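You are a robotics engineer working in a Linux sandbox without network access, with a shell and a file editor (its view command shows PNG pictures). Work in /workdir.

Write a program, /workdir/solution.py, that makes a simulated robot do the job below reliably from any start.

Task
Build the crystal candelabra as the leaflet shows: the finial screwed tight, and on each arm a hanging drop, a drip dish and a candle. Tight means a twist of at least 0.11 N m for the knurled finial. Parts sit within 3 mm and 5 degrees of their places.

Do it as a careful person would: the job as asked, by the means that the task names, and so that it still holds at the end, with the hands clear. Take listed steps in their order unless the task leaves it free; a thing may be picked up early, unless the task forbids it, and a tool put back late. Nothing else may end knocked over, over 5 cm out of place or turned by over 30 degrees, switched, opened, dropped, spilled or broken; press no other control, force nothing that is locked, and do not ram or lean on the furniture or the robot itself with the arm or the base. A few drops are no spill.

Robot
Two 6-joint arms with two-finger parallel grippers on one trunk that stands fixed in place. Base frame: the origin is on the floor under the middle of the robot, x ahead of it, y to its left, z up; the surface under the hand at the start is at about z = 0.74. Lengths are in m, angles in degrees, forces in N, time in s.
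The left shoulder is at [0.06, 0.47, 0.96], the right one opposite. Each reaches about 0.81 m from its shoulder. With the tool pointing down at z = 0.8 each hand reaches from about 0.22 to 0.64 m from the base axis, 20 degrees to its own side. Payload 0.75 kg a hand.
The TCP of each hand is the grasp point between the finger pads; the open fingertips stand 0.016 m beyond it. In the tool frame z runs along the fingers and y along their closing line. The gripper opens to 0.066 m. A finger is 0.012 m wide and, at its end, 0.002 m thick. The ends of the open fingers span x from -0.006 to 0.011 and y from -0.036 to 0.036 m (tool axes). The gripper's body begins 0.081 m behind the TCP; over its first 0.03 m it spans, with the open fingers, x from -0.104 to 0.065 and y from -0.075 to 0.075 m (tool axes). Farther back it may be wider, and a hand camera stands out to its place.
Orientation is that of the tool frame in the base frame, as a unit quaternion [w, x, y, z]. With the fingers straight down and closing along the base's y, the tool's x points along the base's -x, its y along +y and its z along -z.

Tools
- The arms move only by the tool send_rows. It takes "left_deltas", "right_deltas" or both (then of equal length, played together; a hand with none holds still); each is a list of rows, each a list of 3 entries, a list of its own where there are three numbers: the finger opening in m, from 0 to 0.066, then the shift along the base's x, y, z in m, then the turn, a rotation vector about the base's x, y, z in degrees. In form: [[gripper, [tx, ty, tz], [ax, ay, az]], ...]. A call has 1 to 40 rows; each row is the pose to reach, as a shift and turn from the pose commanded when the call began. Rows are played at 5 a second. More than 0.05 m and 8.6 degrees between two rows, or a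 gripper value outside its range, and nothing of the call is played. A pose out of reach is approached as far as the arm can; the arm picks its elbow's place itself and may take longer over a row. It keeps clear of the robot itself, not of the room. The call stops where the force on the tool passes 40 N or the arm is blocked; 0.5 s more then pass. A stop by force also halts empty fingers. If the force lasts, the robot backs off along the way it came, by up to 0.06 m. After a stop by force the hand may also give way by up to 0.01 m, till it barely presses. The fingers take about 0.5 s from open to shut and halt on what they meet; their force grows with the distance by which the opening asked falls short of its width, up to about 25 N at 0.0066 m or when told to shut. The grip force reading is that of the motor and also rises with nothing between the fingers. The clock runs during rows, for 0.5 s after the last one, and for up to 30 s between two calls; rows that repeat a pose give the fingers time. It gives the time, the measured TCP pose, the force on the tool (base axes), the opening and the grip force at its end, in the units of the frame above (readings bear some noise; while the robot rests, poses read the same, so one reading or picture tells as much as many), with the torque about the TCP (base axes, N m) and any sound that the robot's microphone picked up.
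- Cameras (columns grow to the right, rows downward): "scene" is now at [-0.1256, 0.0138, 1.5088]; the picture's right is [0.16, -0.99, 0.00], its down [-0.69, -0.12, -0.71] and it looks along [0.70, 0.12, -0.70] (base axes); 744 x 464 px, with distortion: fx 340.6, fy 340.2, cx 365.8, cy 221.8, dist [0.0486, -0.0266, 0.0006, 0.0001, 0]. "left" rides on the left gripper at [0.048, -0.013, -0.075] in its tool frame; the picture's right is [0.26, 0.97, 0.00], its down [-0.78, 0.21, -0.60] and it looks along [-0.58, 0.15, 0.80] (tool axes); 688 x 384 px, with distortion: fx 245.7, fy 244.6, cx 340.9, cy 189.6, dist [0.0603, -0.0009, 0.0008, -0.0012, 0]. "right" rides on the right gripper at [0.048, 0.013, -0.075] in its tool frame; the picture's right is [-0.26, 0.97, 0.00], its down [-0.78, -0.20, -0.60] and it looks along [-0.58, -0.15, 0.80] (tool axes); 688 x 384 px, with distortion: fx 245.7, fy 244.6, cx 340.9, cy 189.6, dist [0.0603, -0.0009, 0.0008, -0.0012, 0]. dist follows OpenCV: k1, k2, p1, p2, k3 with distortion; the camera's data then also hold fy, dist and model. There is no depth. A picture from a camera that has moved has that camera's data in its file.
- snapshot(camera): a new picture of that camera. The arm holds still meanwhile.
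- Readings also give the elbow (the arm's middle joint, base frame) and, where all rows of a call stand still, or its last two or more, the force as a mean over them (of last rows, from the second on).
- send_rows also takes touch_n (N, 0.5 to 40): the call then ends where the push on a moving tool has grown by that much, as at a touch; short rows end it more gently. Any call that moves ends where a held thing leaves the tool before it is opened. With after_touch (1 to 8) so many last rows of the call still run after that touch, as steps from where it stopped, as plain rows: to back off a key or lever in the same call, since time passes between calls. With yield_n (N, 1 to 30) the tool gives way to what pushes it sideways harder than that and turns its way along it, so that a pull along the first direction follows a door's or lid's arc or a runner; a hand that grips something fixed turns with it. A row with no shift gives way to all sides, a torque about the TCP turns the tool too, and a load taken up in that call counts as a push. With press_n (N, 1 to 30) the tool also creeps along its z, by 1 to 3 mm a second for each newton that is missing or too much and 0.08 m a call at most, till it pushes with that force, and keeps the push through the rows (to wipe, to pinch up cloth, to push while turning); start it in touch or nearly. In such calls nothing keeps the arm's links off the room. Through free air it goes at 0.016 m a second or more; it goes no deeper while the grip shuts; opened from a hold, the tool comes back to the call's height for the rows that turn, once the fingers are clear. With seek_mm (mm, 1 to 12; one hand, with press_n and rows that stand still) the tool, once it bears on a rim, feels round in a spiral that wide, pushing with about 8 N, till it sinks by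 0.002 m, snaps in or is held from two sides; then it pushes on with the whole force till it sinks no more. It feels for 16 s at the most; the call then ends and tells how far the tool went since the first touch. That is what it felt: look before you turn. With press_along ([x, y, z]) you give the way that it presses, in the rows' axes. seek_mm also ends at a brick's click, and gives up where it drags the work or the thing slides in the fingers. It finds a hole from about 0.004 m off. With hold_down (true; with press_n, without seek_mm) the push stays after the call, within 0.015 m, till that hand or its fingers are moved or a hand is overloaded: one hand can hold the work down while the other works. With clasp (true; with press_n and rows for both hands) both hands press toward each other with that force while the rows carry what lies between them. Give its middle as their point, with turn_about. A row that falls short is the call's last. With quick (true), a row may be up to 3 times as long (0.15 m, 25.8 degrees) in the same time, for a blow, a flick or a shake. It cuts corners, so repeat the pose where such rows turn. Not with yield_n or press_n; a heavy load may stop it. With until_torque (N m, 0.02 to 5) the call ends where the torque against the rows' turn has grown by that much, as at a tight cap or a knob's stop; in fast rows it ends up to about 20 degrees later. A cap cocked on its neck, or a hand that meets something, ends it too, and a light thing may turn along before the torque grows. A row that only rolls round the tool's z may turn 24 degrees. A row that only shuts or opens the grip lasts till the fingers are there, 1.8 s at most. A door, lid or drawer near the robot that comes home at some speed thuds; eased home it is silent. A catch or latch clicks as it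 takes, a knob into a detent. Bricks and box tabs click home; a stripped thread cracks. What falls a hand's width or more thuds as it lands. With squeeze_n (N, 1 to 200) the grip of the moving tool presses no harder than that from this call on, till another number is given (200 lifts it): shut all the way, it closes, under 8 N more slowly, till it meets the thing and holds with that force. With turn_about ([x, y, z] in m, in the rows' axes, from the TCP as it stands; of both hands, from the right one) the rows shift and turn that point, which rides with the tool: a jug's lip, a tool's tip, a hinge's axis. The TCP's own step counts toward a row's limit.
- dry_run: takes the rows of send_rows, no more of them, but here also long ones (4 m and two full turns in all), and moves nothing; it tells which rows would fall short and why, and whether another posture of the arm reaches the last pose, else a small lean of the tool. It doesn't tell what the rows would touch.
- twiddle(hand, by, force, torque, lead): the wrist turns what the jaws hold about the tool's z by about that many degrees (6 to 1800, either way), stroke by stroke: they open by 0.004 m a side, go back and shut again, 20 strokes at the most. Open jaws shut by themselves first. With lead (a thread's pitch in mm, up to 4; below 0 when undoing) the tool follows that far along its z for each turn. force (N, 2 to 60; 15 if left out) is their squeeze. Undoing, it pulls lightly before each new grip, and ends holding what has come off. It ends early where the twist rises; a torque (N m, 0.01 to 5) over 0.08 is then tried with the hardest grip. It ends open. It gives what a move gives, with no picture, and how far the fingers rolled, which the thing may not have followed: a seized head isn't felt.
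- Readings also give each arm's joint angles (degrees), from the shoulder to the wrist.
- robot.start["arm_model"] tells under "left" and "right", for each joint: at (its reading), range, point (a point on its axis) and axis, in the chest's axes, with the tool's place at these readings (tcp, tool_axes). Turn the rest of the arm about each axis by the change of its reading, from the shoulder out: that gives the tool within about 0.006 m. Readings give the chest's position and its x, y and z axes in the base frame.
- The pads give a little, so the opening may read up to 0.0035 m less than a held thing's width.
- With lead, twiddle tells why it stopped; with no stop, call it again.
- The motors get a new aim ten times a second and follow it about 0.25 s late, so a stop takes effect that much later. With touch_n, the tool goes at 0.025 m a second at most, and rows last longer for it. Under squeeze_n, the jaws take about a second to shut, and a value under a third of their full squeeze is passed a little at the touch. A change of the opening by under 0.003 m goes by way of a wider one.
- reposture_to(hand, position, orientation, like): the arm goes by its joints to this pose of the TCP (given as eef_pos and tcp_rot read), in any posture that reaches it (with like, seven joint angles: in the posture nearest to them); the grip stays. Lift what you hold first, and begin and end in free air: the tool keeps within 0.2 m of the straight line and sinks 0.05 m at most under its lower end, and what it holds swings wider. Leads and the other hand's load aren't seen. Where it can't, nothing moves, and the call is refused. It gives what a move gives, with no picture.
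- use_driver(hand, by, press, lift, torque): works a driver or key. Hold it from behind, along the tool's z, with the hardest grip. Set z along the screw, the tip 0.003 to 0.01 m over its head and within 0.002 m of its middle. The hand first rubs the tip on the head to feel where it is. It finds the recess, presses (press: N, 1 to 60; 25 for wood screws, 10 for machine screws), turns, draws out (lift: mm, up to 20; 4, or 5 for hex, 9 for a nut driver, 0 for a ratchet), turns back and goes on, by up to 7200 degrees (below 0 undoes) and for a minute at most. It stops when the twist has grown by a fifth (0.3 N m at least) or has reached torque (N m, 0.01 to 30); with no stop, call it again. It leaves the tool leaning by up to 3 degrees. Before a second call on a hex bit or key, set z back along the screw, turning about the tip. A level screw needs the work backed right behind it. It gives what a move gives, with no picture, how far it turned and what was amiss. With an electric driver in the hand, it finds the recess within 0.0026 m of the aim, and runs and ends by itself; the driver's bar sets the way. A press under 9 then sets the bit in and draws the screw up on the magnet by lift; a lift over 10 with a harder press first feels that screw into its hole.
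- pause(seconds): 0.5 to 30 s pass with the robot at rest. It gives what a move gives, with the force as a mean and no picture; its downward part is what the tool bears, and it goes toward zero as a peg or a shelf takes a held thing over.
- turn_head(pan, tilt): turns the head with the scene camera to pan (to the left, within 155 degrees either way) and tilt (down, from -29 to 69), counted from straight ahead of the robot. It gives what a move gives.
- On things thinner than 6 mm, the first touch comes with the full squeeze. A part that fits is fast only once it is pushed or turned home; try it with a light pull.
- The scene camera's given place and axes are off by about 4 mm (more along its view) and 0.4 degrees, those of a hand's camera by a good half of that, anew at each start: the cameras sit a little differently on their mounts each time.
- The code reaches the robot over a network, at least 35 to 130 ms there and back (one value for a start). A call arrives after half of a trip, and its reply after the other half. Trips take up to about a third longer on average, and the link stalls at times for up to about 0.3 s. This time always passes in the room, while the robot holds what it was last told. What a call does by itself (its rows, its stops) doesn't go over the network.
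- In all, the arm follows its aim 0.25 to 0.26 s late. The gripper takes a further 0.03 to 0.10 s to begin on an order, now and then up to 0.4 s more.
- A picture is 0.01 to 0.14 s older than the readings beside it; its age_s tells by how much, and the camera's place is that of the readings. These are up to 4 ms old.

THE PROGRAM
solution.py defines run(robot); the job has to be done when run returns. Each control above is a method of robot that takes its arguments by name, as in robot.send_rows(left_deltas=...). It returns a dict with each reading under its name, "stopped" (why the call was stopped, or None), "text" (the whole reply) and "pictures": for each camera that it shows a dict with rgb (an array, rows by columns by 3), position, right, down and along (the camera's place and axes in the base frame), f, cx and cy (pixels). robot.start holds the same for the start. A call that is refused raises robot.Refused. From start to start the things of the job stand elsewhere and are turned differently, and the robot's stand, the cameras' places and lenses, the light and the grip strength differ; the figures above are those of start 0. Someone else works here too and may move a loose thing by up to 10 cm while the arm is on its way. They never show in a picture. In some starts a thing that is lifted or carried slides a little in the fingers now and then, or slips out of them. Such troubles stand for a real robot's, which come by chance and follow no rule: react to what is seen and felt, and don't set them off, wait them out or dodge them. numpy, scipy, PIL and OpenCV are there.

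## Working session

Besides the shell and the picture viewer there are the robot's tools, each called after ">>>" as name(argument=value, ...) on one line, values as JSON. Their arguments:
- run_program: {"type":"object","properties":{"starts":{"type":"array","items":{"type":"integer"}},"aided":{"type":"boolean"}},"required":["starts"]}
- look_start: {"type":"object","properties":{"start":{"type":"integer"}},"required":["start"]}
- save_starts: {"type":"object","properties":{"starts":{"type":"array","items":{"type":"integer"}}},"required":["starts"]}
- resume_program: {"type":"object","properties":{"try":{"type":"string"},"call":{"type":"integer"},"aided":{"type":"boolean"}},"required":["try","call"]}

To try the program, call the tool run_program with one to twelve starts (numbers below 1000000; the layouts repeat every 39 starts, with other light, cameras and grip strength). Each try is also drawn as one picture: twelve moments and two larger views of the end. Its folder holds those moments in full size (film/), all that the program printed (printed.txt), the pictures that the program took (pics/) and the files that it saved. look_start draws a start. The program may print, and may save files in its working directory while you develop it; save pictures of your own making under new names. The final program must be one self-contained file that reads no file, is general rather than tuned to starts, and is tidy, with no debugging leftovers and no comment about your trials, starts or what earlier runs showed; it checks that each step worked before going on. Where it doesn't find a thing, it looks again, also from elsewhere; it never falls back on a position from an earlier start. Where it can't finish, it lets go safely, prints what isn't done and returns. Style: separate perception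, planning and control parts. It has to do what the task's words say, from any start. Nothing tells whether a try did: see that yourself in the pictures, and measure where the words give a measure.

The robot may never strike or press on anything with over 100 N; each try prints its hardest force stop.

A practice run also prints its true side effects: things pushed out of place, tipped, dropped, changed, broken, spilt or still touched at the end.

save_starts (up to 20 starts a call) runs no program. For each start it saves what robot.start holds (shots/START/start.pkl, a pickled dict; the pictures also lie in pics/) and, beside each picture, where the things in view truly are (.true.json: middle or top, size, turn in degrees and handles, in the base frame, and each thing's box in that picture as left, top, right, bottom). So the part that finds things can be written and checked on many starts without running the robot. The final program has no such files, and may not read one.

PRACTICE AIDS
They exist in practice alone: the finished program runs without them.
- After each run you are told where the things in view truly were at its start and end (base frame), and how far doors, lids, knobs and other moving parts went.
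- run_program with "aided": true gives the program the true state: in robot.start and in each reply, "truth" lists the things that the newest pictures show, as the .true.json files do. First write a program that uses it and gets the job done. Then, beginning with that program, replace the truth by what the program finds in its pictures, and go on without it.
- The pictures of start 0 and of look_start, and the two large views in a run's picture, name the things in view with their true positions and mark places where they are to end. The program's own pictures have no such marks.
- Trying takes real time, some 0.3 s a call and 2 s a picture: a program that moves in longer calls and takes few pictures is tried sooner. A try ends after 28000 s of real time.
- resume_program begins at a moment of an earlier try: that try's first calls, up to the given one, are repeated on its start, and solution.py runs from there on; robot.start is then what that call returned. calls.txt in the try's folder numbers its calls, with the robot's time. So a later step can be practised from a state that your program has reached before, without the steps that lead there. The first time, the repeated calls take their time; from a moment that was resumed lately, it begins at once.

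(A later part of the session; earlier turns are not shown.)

>>> run_program(starts=[2,3,4,9,11,13,19,25,26,33], aided=true)

```text
start 2: the program ran to its end; ended at 1075 s after 441 calls; force stops 0; side effects: candelabra drop1 is still touched; picture: runs/021_start2/film.png
truly, at the start (base frame, m): candelabra stand middle [0.366, 0.2, 0.857], turned -113.0 degrees; scroll arm middle [0.293, 0.43, 0.804], turned -85.0 degrees; crystal drop middle [0.282, -0.012, 0.794], turned -88.0 degrees; pink drip dish middle [0.536, 0.242, 0.747], turned -108.0 degrees; cream candle middle [0.492, -0.002, 0.815], turned -88.0 degrees; scroll arm middle [0.393, 0.439, 0.804], turned -85.0 degrees; crystal drop middle [0.287, -0.091, 0.794], turned -88.0 degrees; pink drip dish middle [0.451, -0.265, 0.747], turned 177.0 degrees; cream candle middle [0.496, -0.082, 0.815], turned -88.0 degrees; scroll arm middle [0.492, 0.449, 0.804], turned -85.0 degrees; crystal drop middle [0.29, -0.171, 0.794], turned -88.0 degrees; pink drip dish middle [0.574, -0.147, 0.755], turned -23.0 degrees; cream candle middle [0.499, -0.162, 0.815], turned -88.0 degrees; pink glass column middle [0.472, 0.668, 0.792], turned -175.0 degrees; knurled finial middle [0.347, 0.713, 0.765], turned 72.0 degrees; candle board middle [0.396, -0.086, 0.764], turned -88.0 degrees
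truly, at the end (base frame, m): candelabra stand middle [0.367, 0.199, 0.857], turned -112.0 degrees; scroll arm middle [0.294, 0.143, 0.876], turned -143.0 degrees; crystal drop middle [0.344, 0.351, 0.846], turned -95.0 degrees; pink drip dish middle [0.536, 0.242, 0.747], turned -108.0 degrees; cream candle middle [0.492, -0.002, 0.815], turned -88.0 degrees; scroll arm middle [0.453, 0.165, 0.876], turned -22.0 degrees; crystal drop middle [0.204, 0.09, 0.863], turned 57.0 degrees; pink drip dish middle [0.451, -0.265, 0.747], turned 177.0 degrees; cream candle middle [0.496, -0.082, 0.815], turned -88.0 degrees; scroll arm middle [0.353, 0.29, 0.876], turned 98.0 degrees; crystal drop middle [0.507, 0.144, 0.847], turned 13.0 degrees; pink drip dish middle [0.574, -0.147, 0.755], turned -23.0 degrees; cream candle middle [0.499, -0.162, 0.815], turned -88.0 degrees; pink glass column middle [0.367, 0.198, 0.91], turned 86.0 degrees; knurled finial middle [0.367, 0.199, 0.988], turned -67.0 degrees; candle board middle [0.396, -0.086, 0.764], turned -88.0 degrees
Setback('the drop sticks on its way in')

start 3: the program ran to its end; ended at 659 s after 216 calls; force stops 0; side effects: none; picture: runs/021_start3/film.png
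truly, at the start (base frame, m): candelabra stand middle [0.451, 0.193, 0.857], turned -11.0 degrees; scroll arm middle [0.355, 0.431, 0.804], turned -87.0 degrees; crystal drop middle [0.319, -0.092, 0.794], turned -94.0 degrees; pink drip dish middle [0.552, -0.323, 0.754], turned 5.0 degrees; cream candle middle [0.529, -0.105, 0.815], turned -94.0 degrees; scroll arm middle [0.455, 0.436, 0.804], turned -87.0 degrees; crystal drop middle [0.315, -0.172, 0.794], turned -94.0 degrees; pink drip dish middle [0.352, 0.016, 0.747], turned -40.0 degrees; cream candle middle [0.524, -0.185, 0.815], turned -94.0 degrees; scroll arm middle [0.561, 0.575, 0.768], turned -126.0 degrees; crystal drop middle [0.309, -0.251, 0.794], turned -94.0 degrees; pink drip dish middle [0.435, -0.143, 0.761], turned -96.0 degrees; cream candle middle [0.518, -0.264, 0.815], turned -94.0 degrees; pink glass column middle [0.638, 0.418, 0.792], turned 139.0 degrees; knurled finial middle [0.415, 0.623, 0.753], turned 172.0 degrees; candle board middle [0.424, -0.178, 0.764], turned -94.0 degrees
truly, at the end (base frame, m): candelabra stand middle [0.455, 0.208, 0.857], turned 1.0 degrees; scroll arm middle [0.355, 0.431, 0.804], turned -87.0 degrees; crystal drop middle [0.319, -0.092, 0.794], turned -94.0 degrees; pink drip dish middle [0.552, -0.323, 0.754], turned 5.0 degrees; cream candle middle [0.529, -0.105, 0.815], turned -94.0 degrees; scroll arm middle [0.455, 0.436, 0.804], turned -87.0 degrees; crystal drop middle [0.315, -0.172, 0.794], turned -94.0 degrees; pink drip dish middle [0.352, 0.016, 0.747], turned -40.0 degrees; cream candle middle [0.524, -0.185, 0.815], turned -94.0 degrees; scroll arm middle [0.561, 0.575, 0.768], turned -126.0 degrees; crystal drop middle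 [0.309, -0.251, 0.794], turned -94.0 degrees; pink drip dish middle [0.435, -0.143, 0.761], turned -96.0 degrees; cream candle middle [0.518, -0.264, 0.815], turned -94.0 degrees; pink glass column middle [0.456, 0.208, 0.91], turned -135.0 degrees; knurled finial middle [0.455, 0.208, 0.995], turned -14.0 degrees; candle board middle [0.424, -0.178, 0.764], turned -94.0 degrees
Setback('no arm finds a free way there')

start 4: the program ran to its end; ended at 1842 s after 742 calls; force stops 0; side effects: candelabra candle2 is still touched; picture: runs/021_start4/film.png
truly, at the start (base frame, m): candelabra stand middle [0.486, 0.093, 0.857], turned 103.0 degrees; scroll arm middle [0.371, 0.404, 0.77], turned -118.0 degrees; crystal drop middle [0.301, -0.184, 0.794], turned -90.0 degrees; pink drip dish middle [0.412, -0.054, 0.747], turned -165.0 degrees; cream candle middle [0.511, -0.183, 0.815], turned -90.0 degrees; scroll arm middle [0.418, 0.33, 0.804], turned -92.0 degrees; crystal drop middle [0.302, -0.264, 0.794], turned -90.0 degrees; pink drip dish middle [0.404, -0.188, 0.761], turned -173.0 degrees; cream candle middle [0.511, -0.263, 0.815], turned -90.0 degrees; scroll arm middle [0.518, 0.327, 0.804], turned -92.0 degrees; crystal drop middle [0.302, -0.344, 0.794], turned -90.0 degrees; pink drip dish middle [0.354, -0.432, 0.747], turned -180.0 degrees; cream candle middle [0.511, -0.343, 0.815], turned -90.0 degrees; pink glass column middle [0.324, 0.54, 0.792], turned 14.0 degrees; knurled finial middle [0.571, 0.469, 0.779], turned -35.0 degrees; candle board middle [0.411, -0.263, 0.764], turned -90.0 degrees
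truly, at the end (base frame, m): candelabra stand middle [0.37, 0.069, 0.857], turned 106.0 degrees; scroll arm middle [0.437, 0.006, 0.875], turned -44.0 degrees; crystal drop middle [0.224, 0.025, 0.846], turned 39.0 degrees; pink drip dish middle [0.394, 0.174, 0.896], turned 100.0 degrees; cream candle middle [0.45, -0.007, 0.953], turned 29.0 degrees; scroll arm middle [0.281, 0.043, 0.875], turned -164.0 degrees; crystal drop middle [0.48, -0.034, 0.846], turned -108.0 degrees; pink drip dish middle [0.448, -0.005, 0.896], turned -63.0 degrees; cream candle middle [0.264, 0.038, 0.953], turned 46.0 degrees; scroll arm middle [0.391, 0.159, 0.876], turned 77.0 degrees; crystal drop middle [0.404, 0.216, 0.847], turned 69.0 degrees; pink drip dish middle [0.266, 0.038, 0.896], turned 167.0 degrees; cream candle middle [0.442, -0.113, 1.06], turned -115.0 degrees; pink glass column middle [0.37, 0.069, 0.91], turned 110.0 degrees; knurled finial middle [0.37, 0.069, 0.988], turned 142.0 degrees; candle board middle [0.411, -0.263, 0.764], turned -90.0 degrees
Setback('no arm finds a free way there')

start 9: the program ran to its end; ended at 6997 s after 2047 calls; force stops 2, the hardest at 40 N; side effects: candelabra finial on the floor; picture: runs/021_start9/film.png
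truly, at the start (base frame, m): candelabra stand middle [0.507, 0.104, 0.857], turned -102.0 degrees; scroll arm middle [0.355, 0.326, 0.793], turned 115.0 degrees; crystal drop middle [0.325, -0.166, 0.794], turned -90.0 degrees; pink drip dish middle [0.306, 0.034, 0.747], turned 179.0 degrees; cream candle middle [0.535, -0.166, 0.815], turned -90.0 degrees; scroll arm middle [0.437, 0.33, 0.804], turned -90.0 degrees; crystal drop middle [0.326, -0.246, 0.794], turned -90.0 degrees; pink drip dish middle [0.567, -0.057, 0.747], turned -118.0 degrees; cream candle middle [0.535, -0.246, 0.815], turned -90.0 degrees; scroll arm middle [0.57, 0.342, 0.77], turned -123.0 degrees; crystal drop middle [0.326, -0.326, 0.794], turned -90.0 degrees; pink drip dish middle [0.448, -0.424, 0.747], turned -124.0 degrees; cream candle middle [0.535, -0.326, 0.815], turned -90.0 degrees; pink glass column middle [0.436, 0.544, 0.756], turned 10.0 degrees; knurled finial middle [0.513, 0.538, 0.765], turned -170.0 degrees; arm board middle [0.437, 0.367, 0.764], turned -90.0 degrees
truly, at the end (base frame, m): candelabra stand middle [0.384, 0.145, 0.857], turned -91.0 degrees; scroll arm middle [0.355, 0.326, 0.793], turned 115.0 degrees; crystal drop middle [0.325, -0.166, 0.794], turned -90.0 degrees; pink drip dish middle [0.298, 0.036, 0.747], turned 169.0 degrees; cream candle middle [0.535, -0.166, 0.815], turned -90.0 degrees; scroll arm middle [0.437, 0.33, 0.804], turned -90.0 degrees; crystal drop middle [0.326, -0.246, 0.794], turned -90.0 degrees; pink drip dish middle [0.567, -0.057, 0.747], turned -118.0 degrees; cream candle middle [0.535, -0.246, 0.815], turned -90.0 degrees; scroll arm middle [0.389, -0.028, 0.756], turned -4.0 degrees; crystal drop middle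 [0.326, -0.326, 0.794], turned -90.0 degrees; pink drip dish middle [0.448, -0.424, 0.747], turned -124.0 degrees; cream candle middle [0.535, -0.326, 0.815], turned -90.0 degrees; pink glass column middle [0.385, 0.145, 0.91], turned 19.0 degrees; arm board middle [0.437, 0.367, 0.764], turned -90.0 degrees; chutney middle [0.36, -0.77, 0.771], turned -103.0 degrees
Setback('no loose finial was in sight')

start 11: the program ran to its end; ended at 1687 s after 674 calls; force stops 0; side effects: none; picture: runs/021_start11/film.png
truly, at the start (base frame, m): candelabra stand middle [0.49, 0.038, 0.857], turned -75.0 degrees; scroll arm middle [0.308, 0.262, 0.804], turned -89.0 degrees; crystal drop middle [0.325, -0.225, 0.794], turned -90.0 degrees; pink drip dish middle [0.556, -0.13, 0.747], turned 47.0 degrees; cream candle middle [0.535, -0.225, 0.815], turned -90.0 degrees; scroll arm middle [0.408, 0.263, 0.804], turned -89.0 degrees; crystal drop middle [0.326, -0.305, 0.794], turned -90.0 degrees; pink drip dish middle [0.456, -0.309, 0.761], turned -90.0 degrees; cream candle middle [0.535, -0.305, 0.815], turned -90.0 degrees; scroll arm middle [0.508, 0.265, 0.804], turned -89.0 degrees; crystal drop middle [0.326, -0.385, 0.794], turned -90.0 degrees; pink drip dish middle [0.569, -0.47, 0.747], turned -53.0 degrees; cream candle middle [0.535, -0.385, 0.815], turned -90.0 degrees; pink glass column middle [0.395, 0.505, 0.792], turned 52.0 degrees; knurled finial middle [0.538, 0.486, 0.765], turned -41.0 degrees; candle board middle [0.435, -0.305, 0.764], turned -90.0 degrees
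truly, at the end (base frame, m): candelabra stand middle [0.377, 0.065, 0.857], turned -82.0 degrees; scroll arm middle [0.32, 0.138, 0.876], turned 128.0 degrees; crystal drop middle [0.319, -0.077, 0.846], turned -171.0 degrees; pink drip dish middle [0.485, 0.08, 0.896], turned 140.0 degrees; cream candle middle [0.335, -0.037, 0.953], turned -20.0 degrees; scroll arm middle [0.469, 0.077, 0.875], turned 8.0 degrees; crystal drop middle [0.284, 0.183, 0.846], turned -4.0 degrees; pink drip dish middle [0.31, 0.15, 0.896], turned -160.0 degrees; cream candle middle [0.487, 0.079, 0.953], turned 22.0 degrees; scroll arm middle [0.342, -0.02, 0.875], turned -112.0 degrees; crystal drop middle [0.525, 0.084, 0.846], turned -154.0 degrees; pink drip dish middle [0.336, -0.035, 0.896], turned 83.0 degrees; cream candle middle [0.308, 0.151, 0.953], turned -64.0 degrees; pink glass column middle [0.377, 0.066, 0.91], turned 60.0 degrees; knurled finial middle [0.377, 0.065, 0.988], turned -142.0 degrees; arm board middle [0.408, 0.301, 0.764], turned -89.0 degrees
ok

start 13: the program ran to its end; ended at 2819 s after 831 calls; force stops 2, the hardest at 40 N; side effects: none; picture: runs/021_start13/film.png
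truly, at the start (base frame, m): candelabra stand middle [0.395, 0.046, 0.857], turned 119.0 degrees; scroll arm middle [0.338, 0.321, 0.804], turned -92.0 degrees; crystal drop middle [0.325, -0.225, 0.794], turned -90.0 degrees; pink drip dish middle [0.536, -0.147, 0.747], turned 11.0 degrees; cream candle middle [0.535, -0.225, 0.815], turned -90.0 degrees; scroll arm middle [0.438, 0.318, 0.804], turned -92.0 degrees; crystal drop middle [0.326, -0.305, 0.794], turned -90.0 degrees; pink drip dish middle [0.323, -0.118, 0.747], turned 45.0 degrees; cream candle middle [0.535, -0.305, 0.815], turned -90.0 degrees; scroll arm middle [0.538, 0.315, 0.804], turned -92.0 degrees; crystal drop middle [0.326, -0.385, 0.794], turned -90.0 degrees; pink drip dish middle [0.381, -0.478, 0.747], turned -170.0 degrees; cream candle middle [0.535, -0.385, 0.815], turned -90.0 degrees; pink glass column middle [0.444, 0.434, 0.806], turned -78.0 degrees; knurled finial middle [0.373, 0.514, 0.765], turned 29.0 degrees; candle board middle [0.435, -0.305, 0.764], turned -90.0 degrees
truly, at the end (base frame, m): candelabra stand middle [0.347, 0.148, 0.857], turned 100.0 degrees; scroll arm middle [0.338, 0.321, 0.804], turned -92.0 degrees; crystal drop middle [0.325, -0.225, 0.794], turned -90.0 degrees; pink drip dish middle [0.536, -0.147, 0.747], turned 11.0 degrees; cream candle middle [0.535, -0.225, 0.815], turned -90.0 degrees; scroll arm middle [0.438, 0.318, 0.804], turned -92.0 degrees; crystal drop middle [0.326, -0.305, 0.794], turned -90.0 degrees; pink drip dish middle [0.323, -0.118, 0.747], turned 45.0 degrees; cream candle middle [0.535, -0.305, 0.815], turned -90.0 degrees; scroll arm middle [0.538, 0.315, 0.804], turned -92.0 degrees; crystal drop middle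 [0.326, -0.385, 0.794], turned -90.0 degrees; pink drip dish middle [0.381, -0.478, 0.747], turned -170.0 degrees; cream candle middle [0.535, -0.385, 0.815], turned -90.0 degrees; pink glass column middle [0.348, 0.147, 0.91], turned -145.0 degrees; knurled finial middle [0.347, 0.148, 0.996], turned -68.0 degrees; arm board middle [0.439, 0.355, 0.764], turned -92.0 degrees
Setback('no arm finds a free way there')

start 19: the program ran to its end; ended at 1047 s after 432 calls; force stops 0; side effects: none; picture: runs/021_start19/film.png
truly, at the start (base frame, m): candelabra stand middle [0.356, -0.03, 0.857], turned 17.0 degrees; scroll arm middle [0.289, 0.318, 0.804], turned -85.0 degrees; crystal drop middle [0.275, -0.214, 0.794], turned -90.0 degrees; pink drip dish middle [0.527, -0.098, 0.747], turned -81.0 degrees; cream candle middle [0.485, -0.212, 0.815], turned -90.0 degrees; scroll arm middle [0.389, 0.326, 0.804], turned -85.0 degrees; crystal drop middle [0.276, -0.294, 0.794], turned -90.0 degrees; pink drip dish middle [0.298, -0.461, 0.747], turned 5.0 degrees; cream candle middle [0.486, -0.292, 0.815], turned -90.0 degrees; scroll arm middle [0.489, 0.334, 0.804], turned -85.0 degrees; crystal drop middle [0.277, -0.374, 0.794], turned -90.0 degrees; pink drip dish middle [0.578, -0.337, 0.747], turned -17.0 degrees; cream candle middle [0.486, -0.372, 0.815], turned -90.0 degrees; pink glass column middle [0.429, 0.508, 0.792], turned 100.0 degrees; knurled finial middle [0.251, 0.455, 0.779], turned -94.0 degrees; candle board middle [0.386, -0.293, 0.764], turned -90.0 degrees
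truly, at the end (base frame, m): candelabra stand middle [0.356, -0.031, 0.857], turned 17.0 degrees; scroll arm middle [0.293, -0.098, 0.875], turned -133.0 degrees; crystal drop middle [0.254, -0.141, 0.847], turned 169.0 degrees; pink drip dish middle [0.527, -0.098, 0.747], turned -81.0 degrees; cream candle middle [0.485, -0.212, 0.815], turned -90.0 degrees; scroll arm middle [0.447, -0.05, 0.876], turned -13.0 degrees; crystal drop middle [0.506, -0.064, 0.847], turned 119.0 degrees; pink drip dish middle [0.462, -0.053, 0.896], turned -10.0 degrees; cream candle middle [0.486, -0.292, 0.815], turned -90.0 degrees; scroll arm middle [0.329, 0.058, 0.876], turned 107.0 degrees; crystal drop middle [0.311, 0.112, 0.847], turned 171.0 degrees; pink drip dish middle [0.283, -0.11, 0.896], turned 11.0 degrees; cream candle middle [0.486, -0.372, 0.815], turned -90.0 degrees; pink glass column middle [0.356, -0.031, 0.91], turned 3.0 degrees; knurled finial middle [0.356, -0.031, 0.988], turned -106.0 degrees; leaflet middle [0.69, 0.035, 0.873], turned -88.0 degrees
Setback('no arm finds a free way there')

start 25: the program ran to its end; ended at 99 s after 34 calls; force stops 0; side effects: none; picture: runs/021_start25/film.png
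truly, at the start (base frame, m): candelabra stand middle [0.448, 0.062, 0.857], turned -8.0 degrees; scroll arm middle [0.289, 0.285, 0.804], turned -89.0 degrees; crystal drop middle [0.29, -0.197, 0.794], turned -91.0 degrees; pink drip dish middle [0.407, -0.095, 0.747], turned 92.0 degrees; cream candle middle [0.5, -0.199, 0.815], turned -91.0 degrees; scroll arm middle [0.389, 0.288, 0.804], turned -89.0 degrees; crystal drop middle [0.29, -0.277, 0.794], turned -91.0 degrees; pink drip dish middle [0.581, -0.372, 0.752], turned -115.0 degrees; cream candle middle [0.499, -0.279, 0.815], turned -91.0 degrees; scroll arm middle [0.489, 0.29, 0.804], turned -89.0 degrees; crystal drop middle [0.289, -0.357, 0.794], turned -91.0 degrees; pink drip dish middle [0.386, -0.476, 0.747], turned -134.0 degrees; cream candle middle [0.498, -0.359, 0.815], turned -91.0 degrees; pink glass column middle [0.547, 0.258, 0.806], turned 164.0 degrees; knurled finial middle [0.362, 0.487, 0.765], turned 108.0 degrees; candle board middle [0.399, -0.278, 0.764], turned -91.0 degrees
truly, at the end (base frame, m): candelabra stand middle [0.492, 0.088, 0.857], turned -7.0 degrees; scroll arm middle [0.289, 0.285, 0.804], turned -89.0 degrees; crystal drop middle [0.29, -0.197, 0.794], turned -91.0 degrees; pink drip dish middle [0.407, -0.095, 0.747], turned 92.0 degrees; cream candle middle [0.5, -0.199, 0.815], turned -91.0 degrees; scroll arm middle [0.389, 0.288, 0.804], turned -89.0 degrees; crystal drop middle [0.29, -0.277, 0.794], turned -91.0 degrees; pink drip dish middle [0.581, -0.372, 0.752], turned -115.0 degrees; cream candle middle [0.499, -0.279, 0.815], turned -91.0 degrees; scroll arm middle [0.489, 0.29, 0.804], turned -89.0 degrees; crystal drop middle [0.289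, -0.357, 0.794], turned -91.0 degrees; pink drip dish middle [0.386, -0.476, 0.747], turned -134.0 degrees; cream candle middle [0.498, -0.359, 0.815], turned -91.0 degrees; pink glass column middle [0.547, 0.258, 0.806], turned 164.0 degrees; knurled finial middle [0.362, 0.487, 0.765], turned 108.0 degrees; arm board middle [0.388, 0.325, 0.764], turned -89.0 degrees
Setback('no arm finds a free way there')

start 26: the program ran to its end; ended at 926 s after 380 calls; force stops 0; side effects: candelabra drop2 is still touched; picture: runs/021_start26/film.png
truly, at the start (base frame, m): candelabra stand middle [0.46, 0.022, 0.857], turned 71.0 degrees; scroll arm middle [0.332, 0.286, 0.804], turned -90.0 degrees; crystal drop middle [0.312, -0.217, 0.794], turned -92.0 degrees; pink drip dish middle [0.403, -0.485, 0.747], turned 170.0 degrees; cream candle middle [0.523, -0.224, 0.815], turned -92.0 degrees; scroll arm middle [0.432, 0.286, 0.804], turned -90.0 degrees; crystal drop middle [0.311, -0.297, 0.794], turned -92.0 degrees; pink drip dish middle [0.583, -0.451, 0.751], turned -117.0 degrees; cream candle middle [0.52, -0.304, 0.815], turned -92.0 degrees; scroll arm middle [0.532, 0.286, 0.804], turned -90.0 degrees; crystal drop middle [0.308, -0.377, 0.794], turned -92.0 degrees; pink drip dish middle [0.445, -0.325, 0.761], turned -95.0 degrees; cream candle middle [0.517, -0.384, 0.815], turned -92.0 degrees; pink glass column middle [0.448, 0.163, 0.792], turned 120.0 degrees; knurled finial middle [0.379, 0.188, 0.765], turned -175.0 degrees; candle board middle [0.42, -0.301, 0.764], turned -92.0 degrees
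truly, at the end (base frame, m): candelabra stand middle [0.352, 0.035, 0.857], turned 72.0 degrees; scroll arm middle [0.263, 0.064, 0.876], turned 162.0 degrees; crystal drop middle [0.384, -0.111, 0.847], turned 153.0 degrees; pink drip dish middle [0.403, -0.485, 0.747], turned 170.0 degrees; cream candle middle [0.523, -0.224, 0.815], turned -92.0 degrees; scroll arm middle [0.372, -0.055, 0.876], turned -78.0 degrees; crystal drop middle [0.465, 0.137, 0.847], turned -170.0 degrees; pink drip dish middle [0.583, -0.451, 0.751], turned -117.0 degrees; cream candle middle [0.52, -0.304, 0.815], turned -92.0 degrees; scroll arm middle [0.42, 0.098, 0.876], turned 42.0 degrees; crystal drop middle [0.358, 0.105, 1.019], turned 51.0 degrees; pink drip dish middle [0.445, -0.325, 0.761], turned -95.0 degrees; cream candle middle [0.517, -0.384, 0.815], turned -92.0 degrees; pink glass column middle [0.351, 0.036, 0.91], turned 31.0 degrees; knurled finial middle [0.352, 0.035, 0.988], turned 53.0 degrees; arm board middle [0.432, 0.322, 0.764], turned -90.0 degrees
Setback('no arm finds a free way there')

start 33: the program ran to its end; ended at 1459 s after 532 calls; force stops 0; side effects: none; picture: runs/021_start33/film.png
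truly, at the start (base frame, m): candelabra stand middle [0.427, 0.04, 0.857], turned -94.0 degrees; scroll arm middle [0.325, 0.335, 0.804], turned -96.0 degrees; crystal drop middle [0.306, -0.172, 0.794], turned -88.0 degrees; pink drip dish middle [0.581, -0.056, 0.747], turned 119.0 degrees; cream candle middle [0.516, -0.164, 0.815], turned -88.0 degrees; scroll arm middle [0.425, 0.325, 0.804], turned -96.0 degrees; crystal drop middle [0.309, -0.252, 0.794], turned -88.0 degrees; pink drip dish middle [0.303, -0.398, 0.751], turned -170.0 degrees; cream candle middle [0.519, -0.244, 0.815], turned -88.0 degrees; scroll arm middle [0.524, 0.315, 0.804], turned -96.0 degrees; crystal drop middle [0.312, -0.332, 0.794], turned -88.0 degrees; pink drip dish middle [0.586, -0.242, 0.758], turned -109.0 degrees; cream candle middle [0.521, -0.324, 0.815], turned -88.0 degrees; pink glass column middle [0.413, 0.188, 0.792], turned 124.0 degrees; knurled finial middle [0.557, 0.45, 0.779], turned -160.0 degrees; candle board middle [0.419, -0.248, 0.764], turned -88.0 degrees
truly, at the end (base frame, m): candelabra stand middle [0.354, 0.066, 0.857], turned -93.0 degrees; scroll arm middle [0.446, 0.061, 0.876], turned -4.0 degrees; crystal drop middle [0.268, -0.061, 0.847], turned -151.0 degrees; pink drip dish middle [0.581, -0.056, 0.747], turned 119.0 degrees; cream candle middle [0.516, -0.165, 0.815], turned -88.0 degrees; scroll arm middle [0.312, 0.149, 0.876], turned 117.0 degrees; crystal drop middle [0.287, 0.2, 0.847], turned -163.0 degrees; pink drip dish middle [0.303, -0.398, 0.751], turned -170.0 degrees; cream candle middle [0.519, -0.244, 0.815], turned -88.0 degrees; scroll arm middle [0.302, -0.011, 0.876], turned -123.0 degrees; crystal drop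 middle [0.461, 0.019, 0.749], turned 6.0 degrees; pink drip dish middle [0.586, -0.242, 0.757], turned -109.0 degrees; cream candle middle [0.521, -0.324, 0.815], turned -88.0 degrees; pink glass column middle [0.354, 0.066, 0.91], turned 105.0 degrees; knurled finial middle [0.354, 0.066, 0.988], turned 104.0 degrees; candle board middle [0.419, -0.248, 0.764], turned -88.0 degrees
Setback('no arm finds a free way there')
```

```bash
cd /workdir; cut -c1-230 /tmp/dry/all.txt; for s in 2 3 4 9 11 13 19 25 26 33; do echo "== $s"; grep SETBACK runs/021_start$s/log.txt | sed 's/\[[0-9]*\] SETBACK//' | sort | uniq -c | sort -rn | cut -c1-120; done
```

```text
0 Setback('no arm finds a free way there') missing [] calls 311 rows 2962 pass 4 down 0 slide 1 cpu25 ['the left arm cannot reach along the line', 'no arm finds a free way there', 'no arm finds a free way there', 'no arm finds a f
1 ok missing [] calls 458 rows 4248 pass 5 down 0 slide 0 cpu85 []
2 Setback('no arm finds a free way there') missing [] calls 291 rows 2592 pass 0 down 0 slide 0 cpu29 ['no arm finds a free way there', 'no arm finds a free way there', 'no arm finds a free way there', 'no arm finds a free way the
3 ok missing [] calls 451 rows 4040 pass 4 down 1 slide 0 cpu72 ['the drop had to be set down']
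4 ok missing [] calls 468 rows 4149 pass 5 down 0 slide 1 cpu59 []
5 ok missing [] calls 436 rows 3811 pass 4 down 0 slide 0 cpu76 []
6 Setback('no arm finds a free way there') missing [] calls 325 rows 2877 pass 1 down 0 slide 1 cpu54 ['no arm finds a free way there', 'no arm finds a free way there', 'no arm finds a free way there', 'no arm finds a free way the
7 ok missing [] calls 424 rows 3826 pass 3 down 0 slide 0 cpu103 []
8 ok missing [] calls 475 rows 4173 pass 4 down 1 slide 1 cpu114 []
9 Setback('no arm finds a free way there') missing ['candle board'] calls 8 rows 55 pass 0 down 8 slide 0 cpu4 ['no arm finds a free way there', 'no arm finds a free way there', 'no arm finds a free way there', 'no arm finds a fre
10 ok missing [] calls 409 rows 3672 pass 2 down 0 slide 0 cpu87 []
11 ok missing [] calls 413 rows 3575 pass 1 down 0 slide 1 cpu75 []
12 Setback('no arm finds a free way there') missing ['arm board'] calls 302 rows 2804 pass 2 down 0 slide 0 cpu52 ['no arm finds a free way there', 'no arm finds a free way there', 'no arm finds a free way there', 'no arm finds a 
13 ok missing [] calls 422 rows 3691 pass 2 down 0 slide 1 cpu47 []
14 Setback('no arm finds a free way there') missing [] calls 20 rows 163 pass 0 down 0 slide 0 cpu11 ['no arm finds a free way there', 'no arm finds a free way there', 'no arm finds a free way there', 'no arm finds a free way ther
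15 ok missing [] calls 449 rows 3963 pass 5 down 0 slide 0 cpu68 []
16 Setback('no arm finds a free way there') missing ['candle board'] calls 14 rows 84 pass 0 down 1 slide 8 cpu4 ['no arm finds a free way there', 'no arm finds a free way there', 'no arm finds a free way there', 'no arm finds a f
17 Setback('no arm finds a free way there') missing [] calls 325 rows 2966 pass 1 down 0 slide 1 cpu48 ['no arm finds a free way there', 'no arm finds a free way there', 'no arm finds a free way there', 'no arm finds a free way th
18 Setback('no arm finds a free way there') missing [] calls 323 rows 3091 pass 2 down 0 slide 0 cpu27 ['no arm finds a free way there', 'no arm finds a free way there', 'no arm finds a free way there', 'no arm finds a free way th
19 Setback('no arm finds a free way there') missing [] calls 295 rows 2755 pass 0 down 0 slide 0 cpu29 ['no arm finds a free way there', 'no arm finds a free way there', 'no arm finds a free way there', 'no arm finds a free way th
20 Setback('no arm finds a free way there') missing [] calls 58 rows 451 pass 0 down 1 slide 1 cpu17 ['no arm finds a free way there', 'no arm finds a free way there', 'no arm finds a free way there', 'no arm finds a free way ther
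21 Setback('no arm finds a free way there') missing [] calls 321 rows 2958 pass 1 down 0 slide 1 cpu48 ['no arm finds a free way there', 'no arm finds a free way there', 'no arm finds a free way there', 'no arm finds a free way th
22 Setback('no arm finds a free way there') missing ['candle board'] calls 270 rows 2448 pass 0 down 0 slide 0 cpu60 ['no arm finds a free way there', 'no arm finds a free way there', 'no arm finds a free way there', 'no arm finds
23 Setback('no arm finds a free way there') missing ['candle board'] calls 13 rows 89 pass 0 down 0 slide 1 cpu103 ['the left arm finds no free way', 'no arm finds a free way there', 'no arm finds a free way there', 'no arm finds 
24 ok missing [] calls 441 rows 3898 pass 3 down 0 slide 1 cpu102 []
25 ok missing [] calls 450 rows 3878 pass 4 down 0 slide 1 cpu80 []
26 Setback('no arm finds a free way there') missing [] calls 39 rows 285 pass 0 down 0 slide 1 cpu16 ['no arm finds a free way there', 'no arm finds a free way there', 'no arm finds a free way there', 'no arm finds a free way ther
27 Setback('no arm finds a free way there') missing [] calls 8 rows 49 pass 0 down 8 slide 0 cpu3 ['no arm finds a free way there', 'no arm finds a free way there', 'no arm finds a free way there', 'no arm finds a free way there',
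28 ok missing [] calls 433 rows 3784 pass 4 down 0 slide 0 cpu74 []
29 Setback('no arm finds a free way there') missing [] calls 8 rows 55 pass 0 down 8 slide 0 cpu4 ['no arm finds a free way there', 'no arm finds a free way there', 'no arm finds a free way there', 'no arm finds a free way there',
30 Setback('no arm finds a free way there') missing [] calls 326 rows 2918 pass 1 down 0 slide 1 cpu45 ['no arm finds a free way there', 'no arm finds a free way there', 'no arm finds a free way there', 'no arm finds a free way th
31 Setback('no arm finds a free way there') missing [] calls 351 rows 3204 pass 4 down 0 slide 0 cpu73 ['no arm finds a free way there', 'no arm finds a free way there', 'no arm finds a free way there', 'no arm finds a free way th
32 Setback('no arm finds a free way there') missing [] calls 301 rows 2738 pass 2 down 0 slide 0 cpu57 ['no arm finds a free way there', 'no arm finds a free way there', 'no arm finds a free way there', 'no arm finds a free way th
33 ok missing [] calls 443 rows 3984 pass 3 down 0 slide 1 cpu96 []
34 ok missing [] calls 407 rows 3624 pass 2 down 0 slide 0 cpu45 []
35 Setback('no arm finds a free way there') missing [] calls 0 rows 0 pass 0 down 0 slide 8 cpu4 ['no arm finds a free way there', 'no arm finds a free way there', 'no arm finds a free way there', 'no arm finds a free way there', 
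36 Setback('no arm finds a free way there') missing [] calls 315 rows 2833 pass 2 down 0 slide 1 cpu48 ['no arm finds a free way there', 'no arm finds a free way there', 'no arm finds a free way there', 'no arm finds a free way th
37 Setback('no arm finds a free way there') missing [] calls 317 rows 2814 pass 2 down 0 slide 0 cpu28 ['no arm finds a free way there', 'no arm finds a free way there', 'no arm finds a free way there', 'no arm finds a free way th
38 Setback('no arm finds a free way there') missing ['arm board'] calls 324 rows 2911 pass 1 down 0 slide 1 cpu30 ['no arm finds a free way there', 'no arm finds a free way there', 'no arm finds a free way there', 'no arm finds a 
== 2
      3  the fingers missed the drop
      3  the drop sticks on its way in
      1  the stand is no longer where it was
      1  the drop does not sit right
== 3
     59  no arm finds a free way there
      3  no loose finial was in sight
      1  the finial is no longer where it was
      1  the finial does not sit right
== 4
      4  the candle sticks on its way in
      2  no arm finds a free way there
      1  the stand is no longer where it was
      1  the fingers missed the candle
      1  the drop does not sit right
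      1  the drop does not find its opening
== 9
     52  no loose finial was in sight
      3  the finial does not sit right
      3  the finial does not find its opening
      1  the stand is no longer where it was
      1  the left arm stopped: stopped in row 11 (left hand): the force on the tool passed its limit at 40 N (the readin
      1  the left arm stopped: stopped in row 10 (left hand): the force on the tool passed its limit at 40 N (the readin
      1  the finial is no longer where it was
      1  the finial does not lie as expected
      1  the fingers missed the finial
== 11
      3  the candle does not sit right
      1  the dish is no longer where it was
== 13
     45  no arm finds a free way there
     13  no loose finial was in sight
      2  the finial does not sit right
      1  the left arm stopped: stopped in row 7 (left hand): the force on the tool passed its limit at 40 N (the reading
      1  the left arm stopped: stopped in row 11 (left hand): the force on the tool passed its limit at 40 N (the readin
      1  the finial is no longer where it was
      1  the finial does not find its opening
== 19
      8  no arm finds a free way there
      2  the right arm cannot reach along the line
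      1  the left arm cannot reach along the line
== 25
      7  no arm finds a free way there
      1  the stand is no longer where it was
== 26
      8  no arm finds a free way there
== 33
      3  no loose drop was in sight
      2  no arm finds a free way there
      1  the fingers missed the drop
      1  the drop is no longer where it was
      1  the drop does not sit right
```

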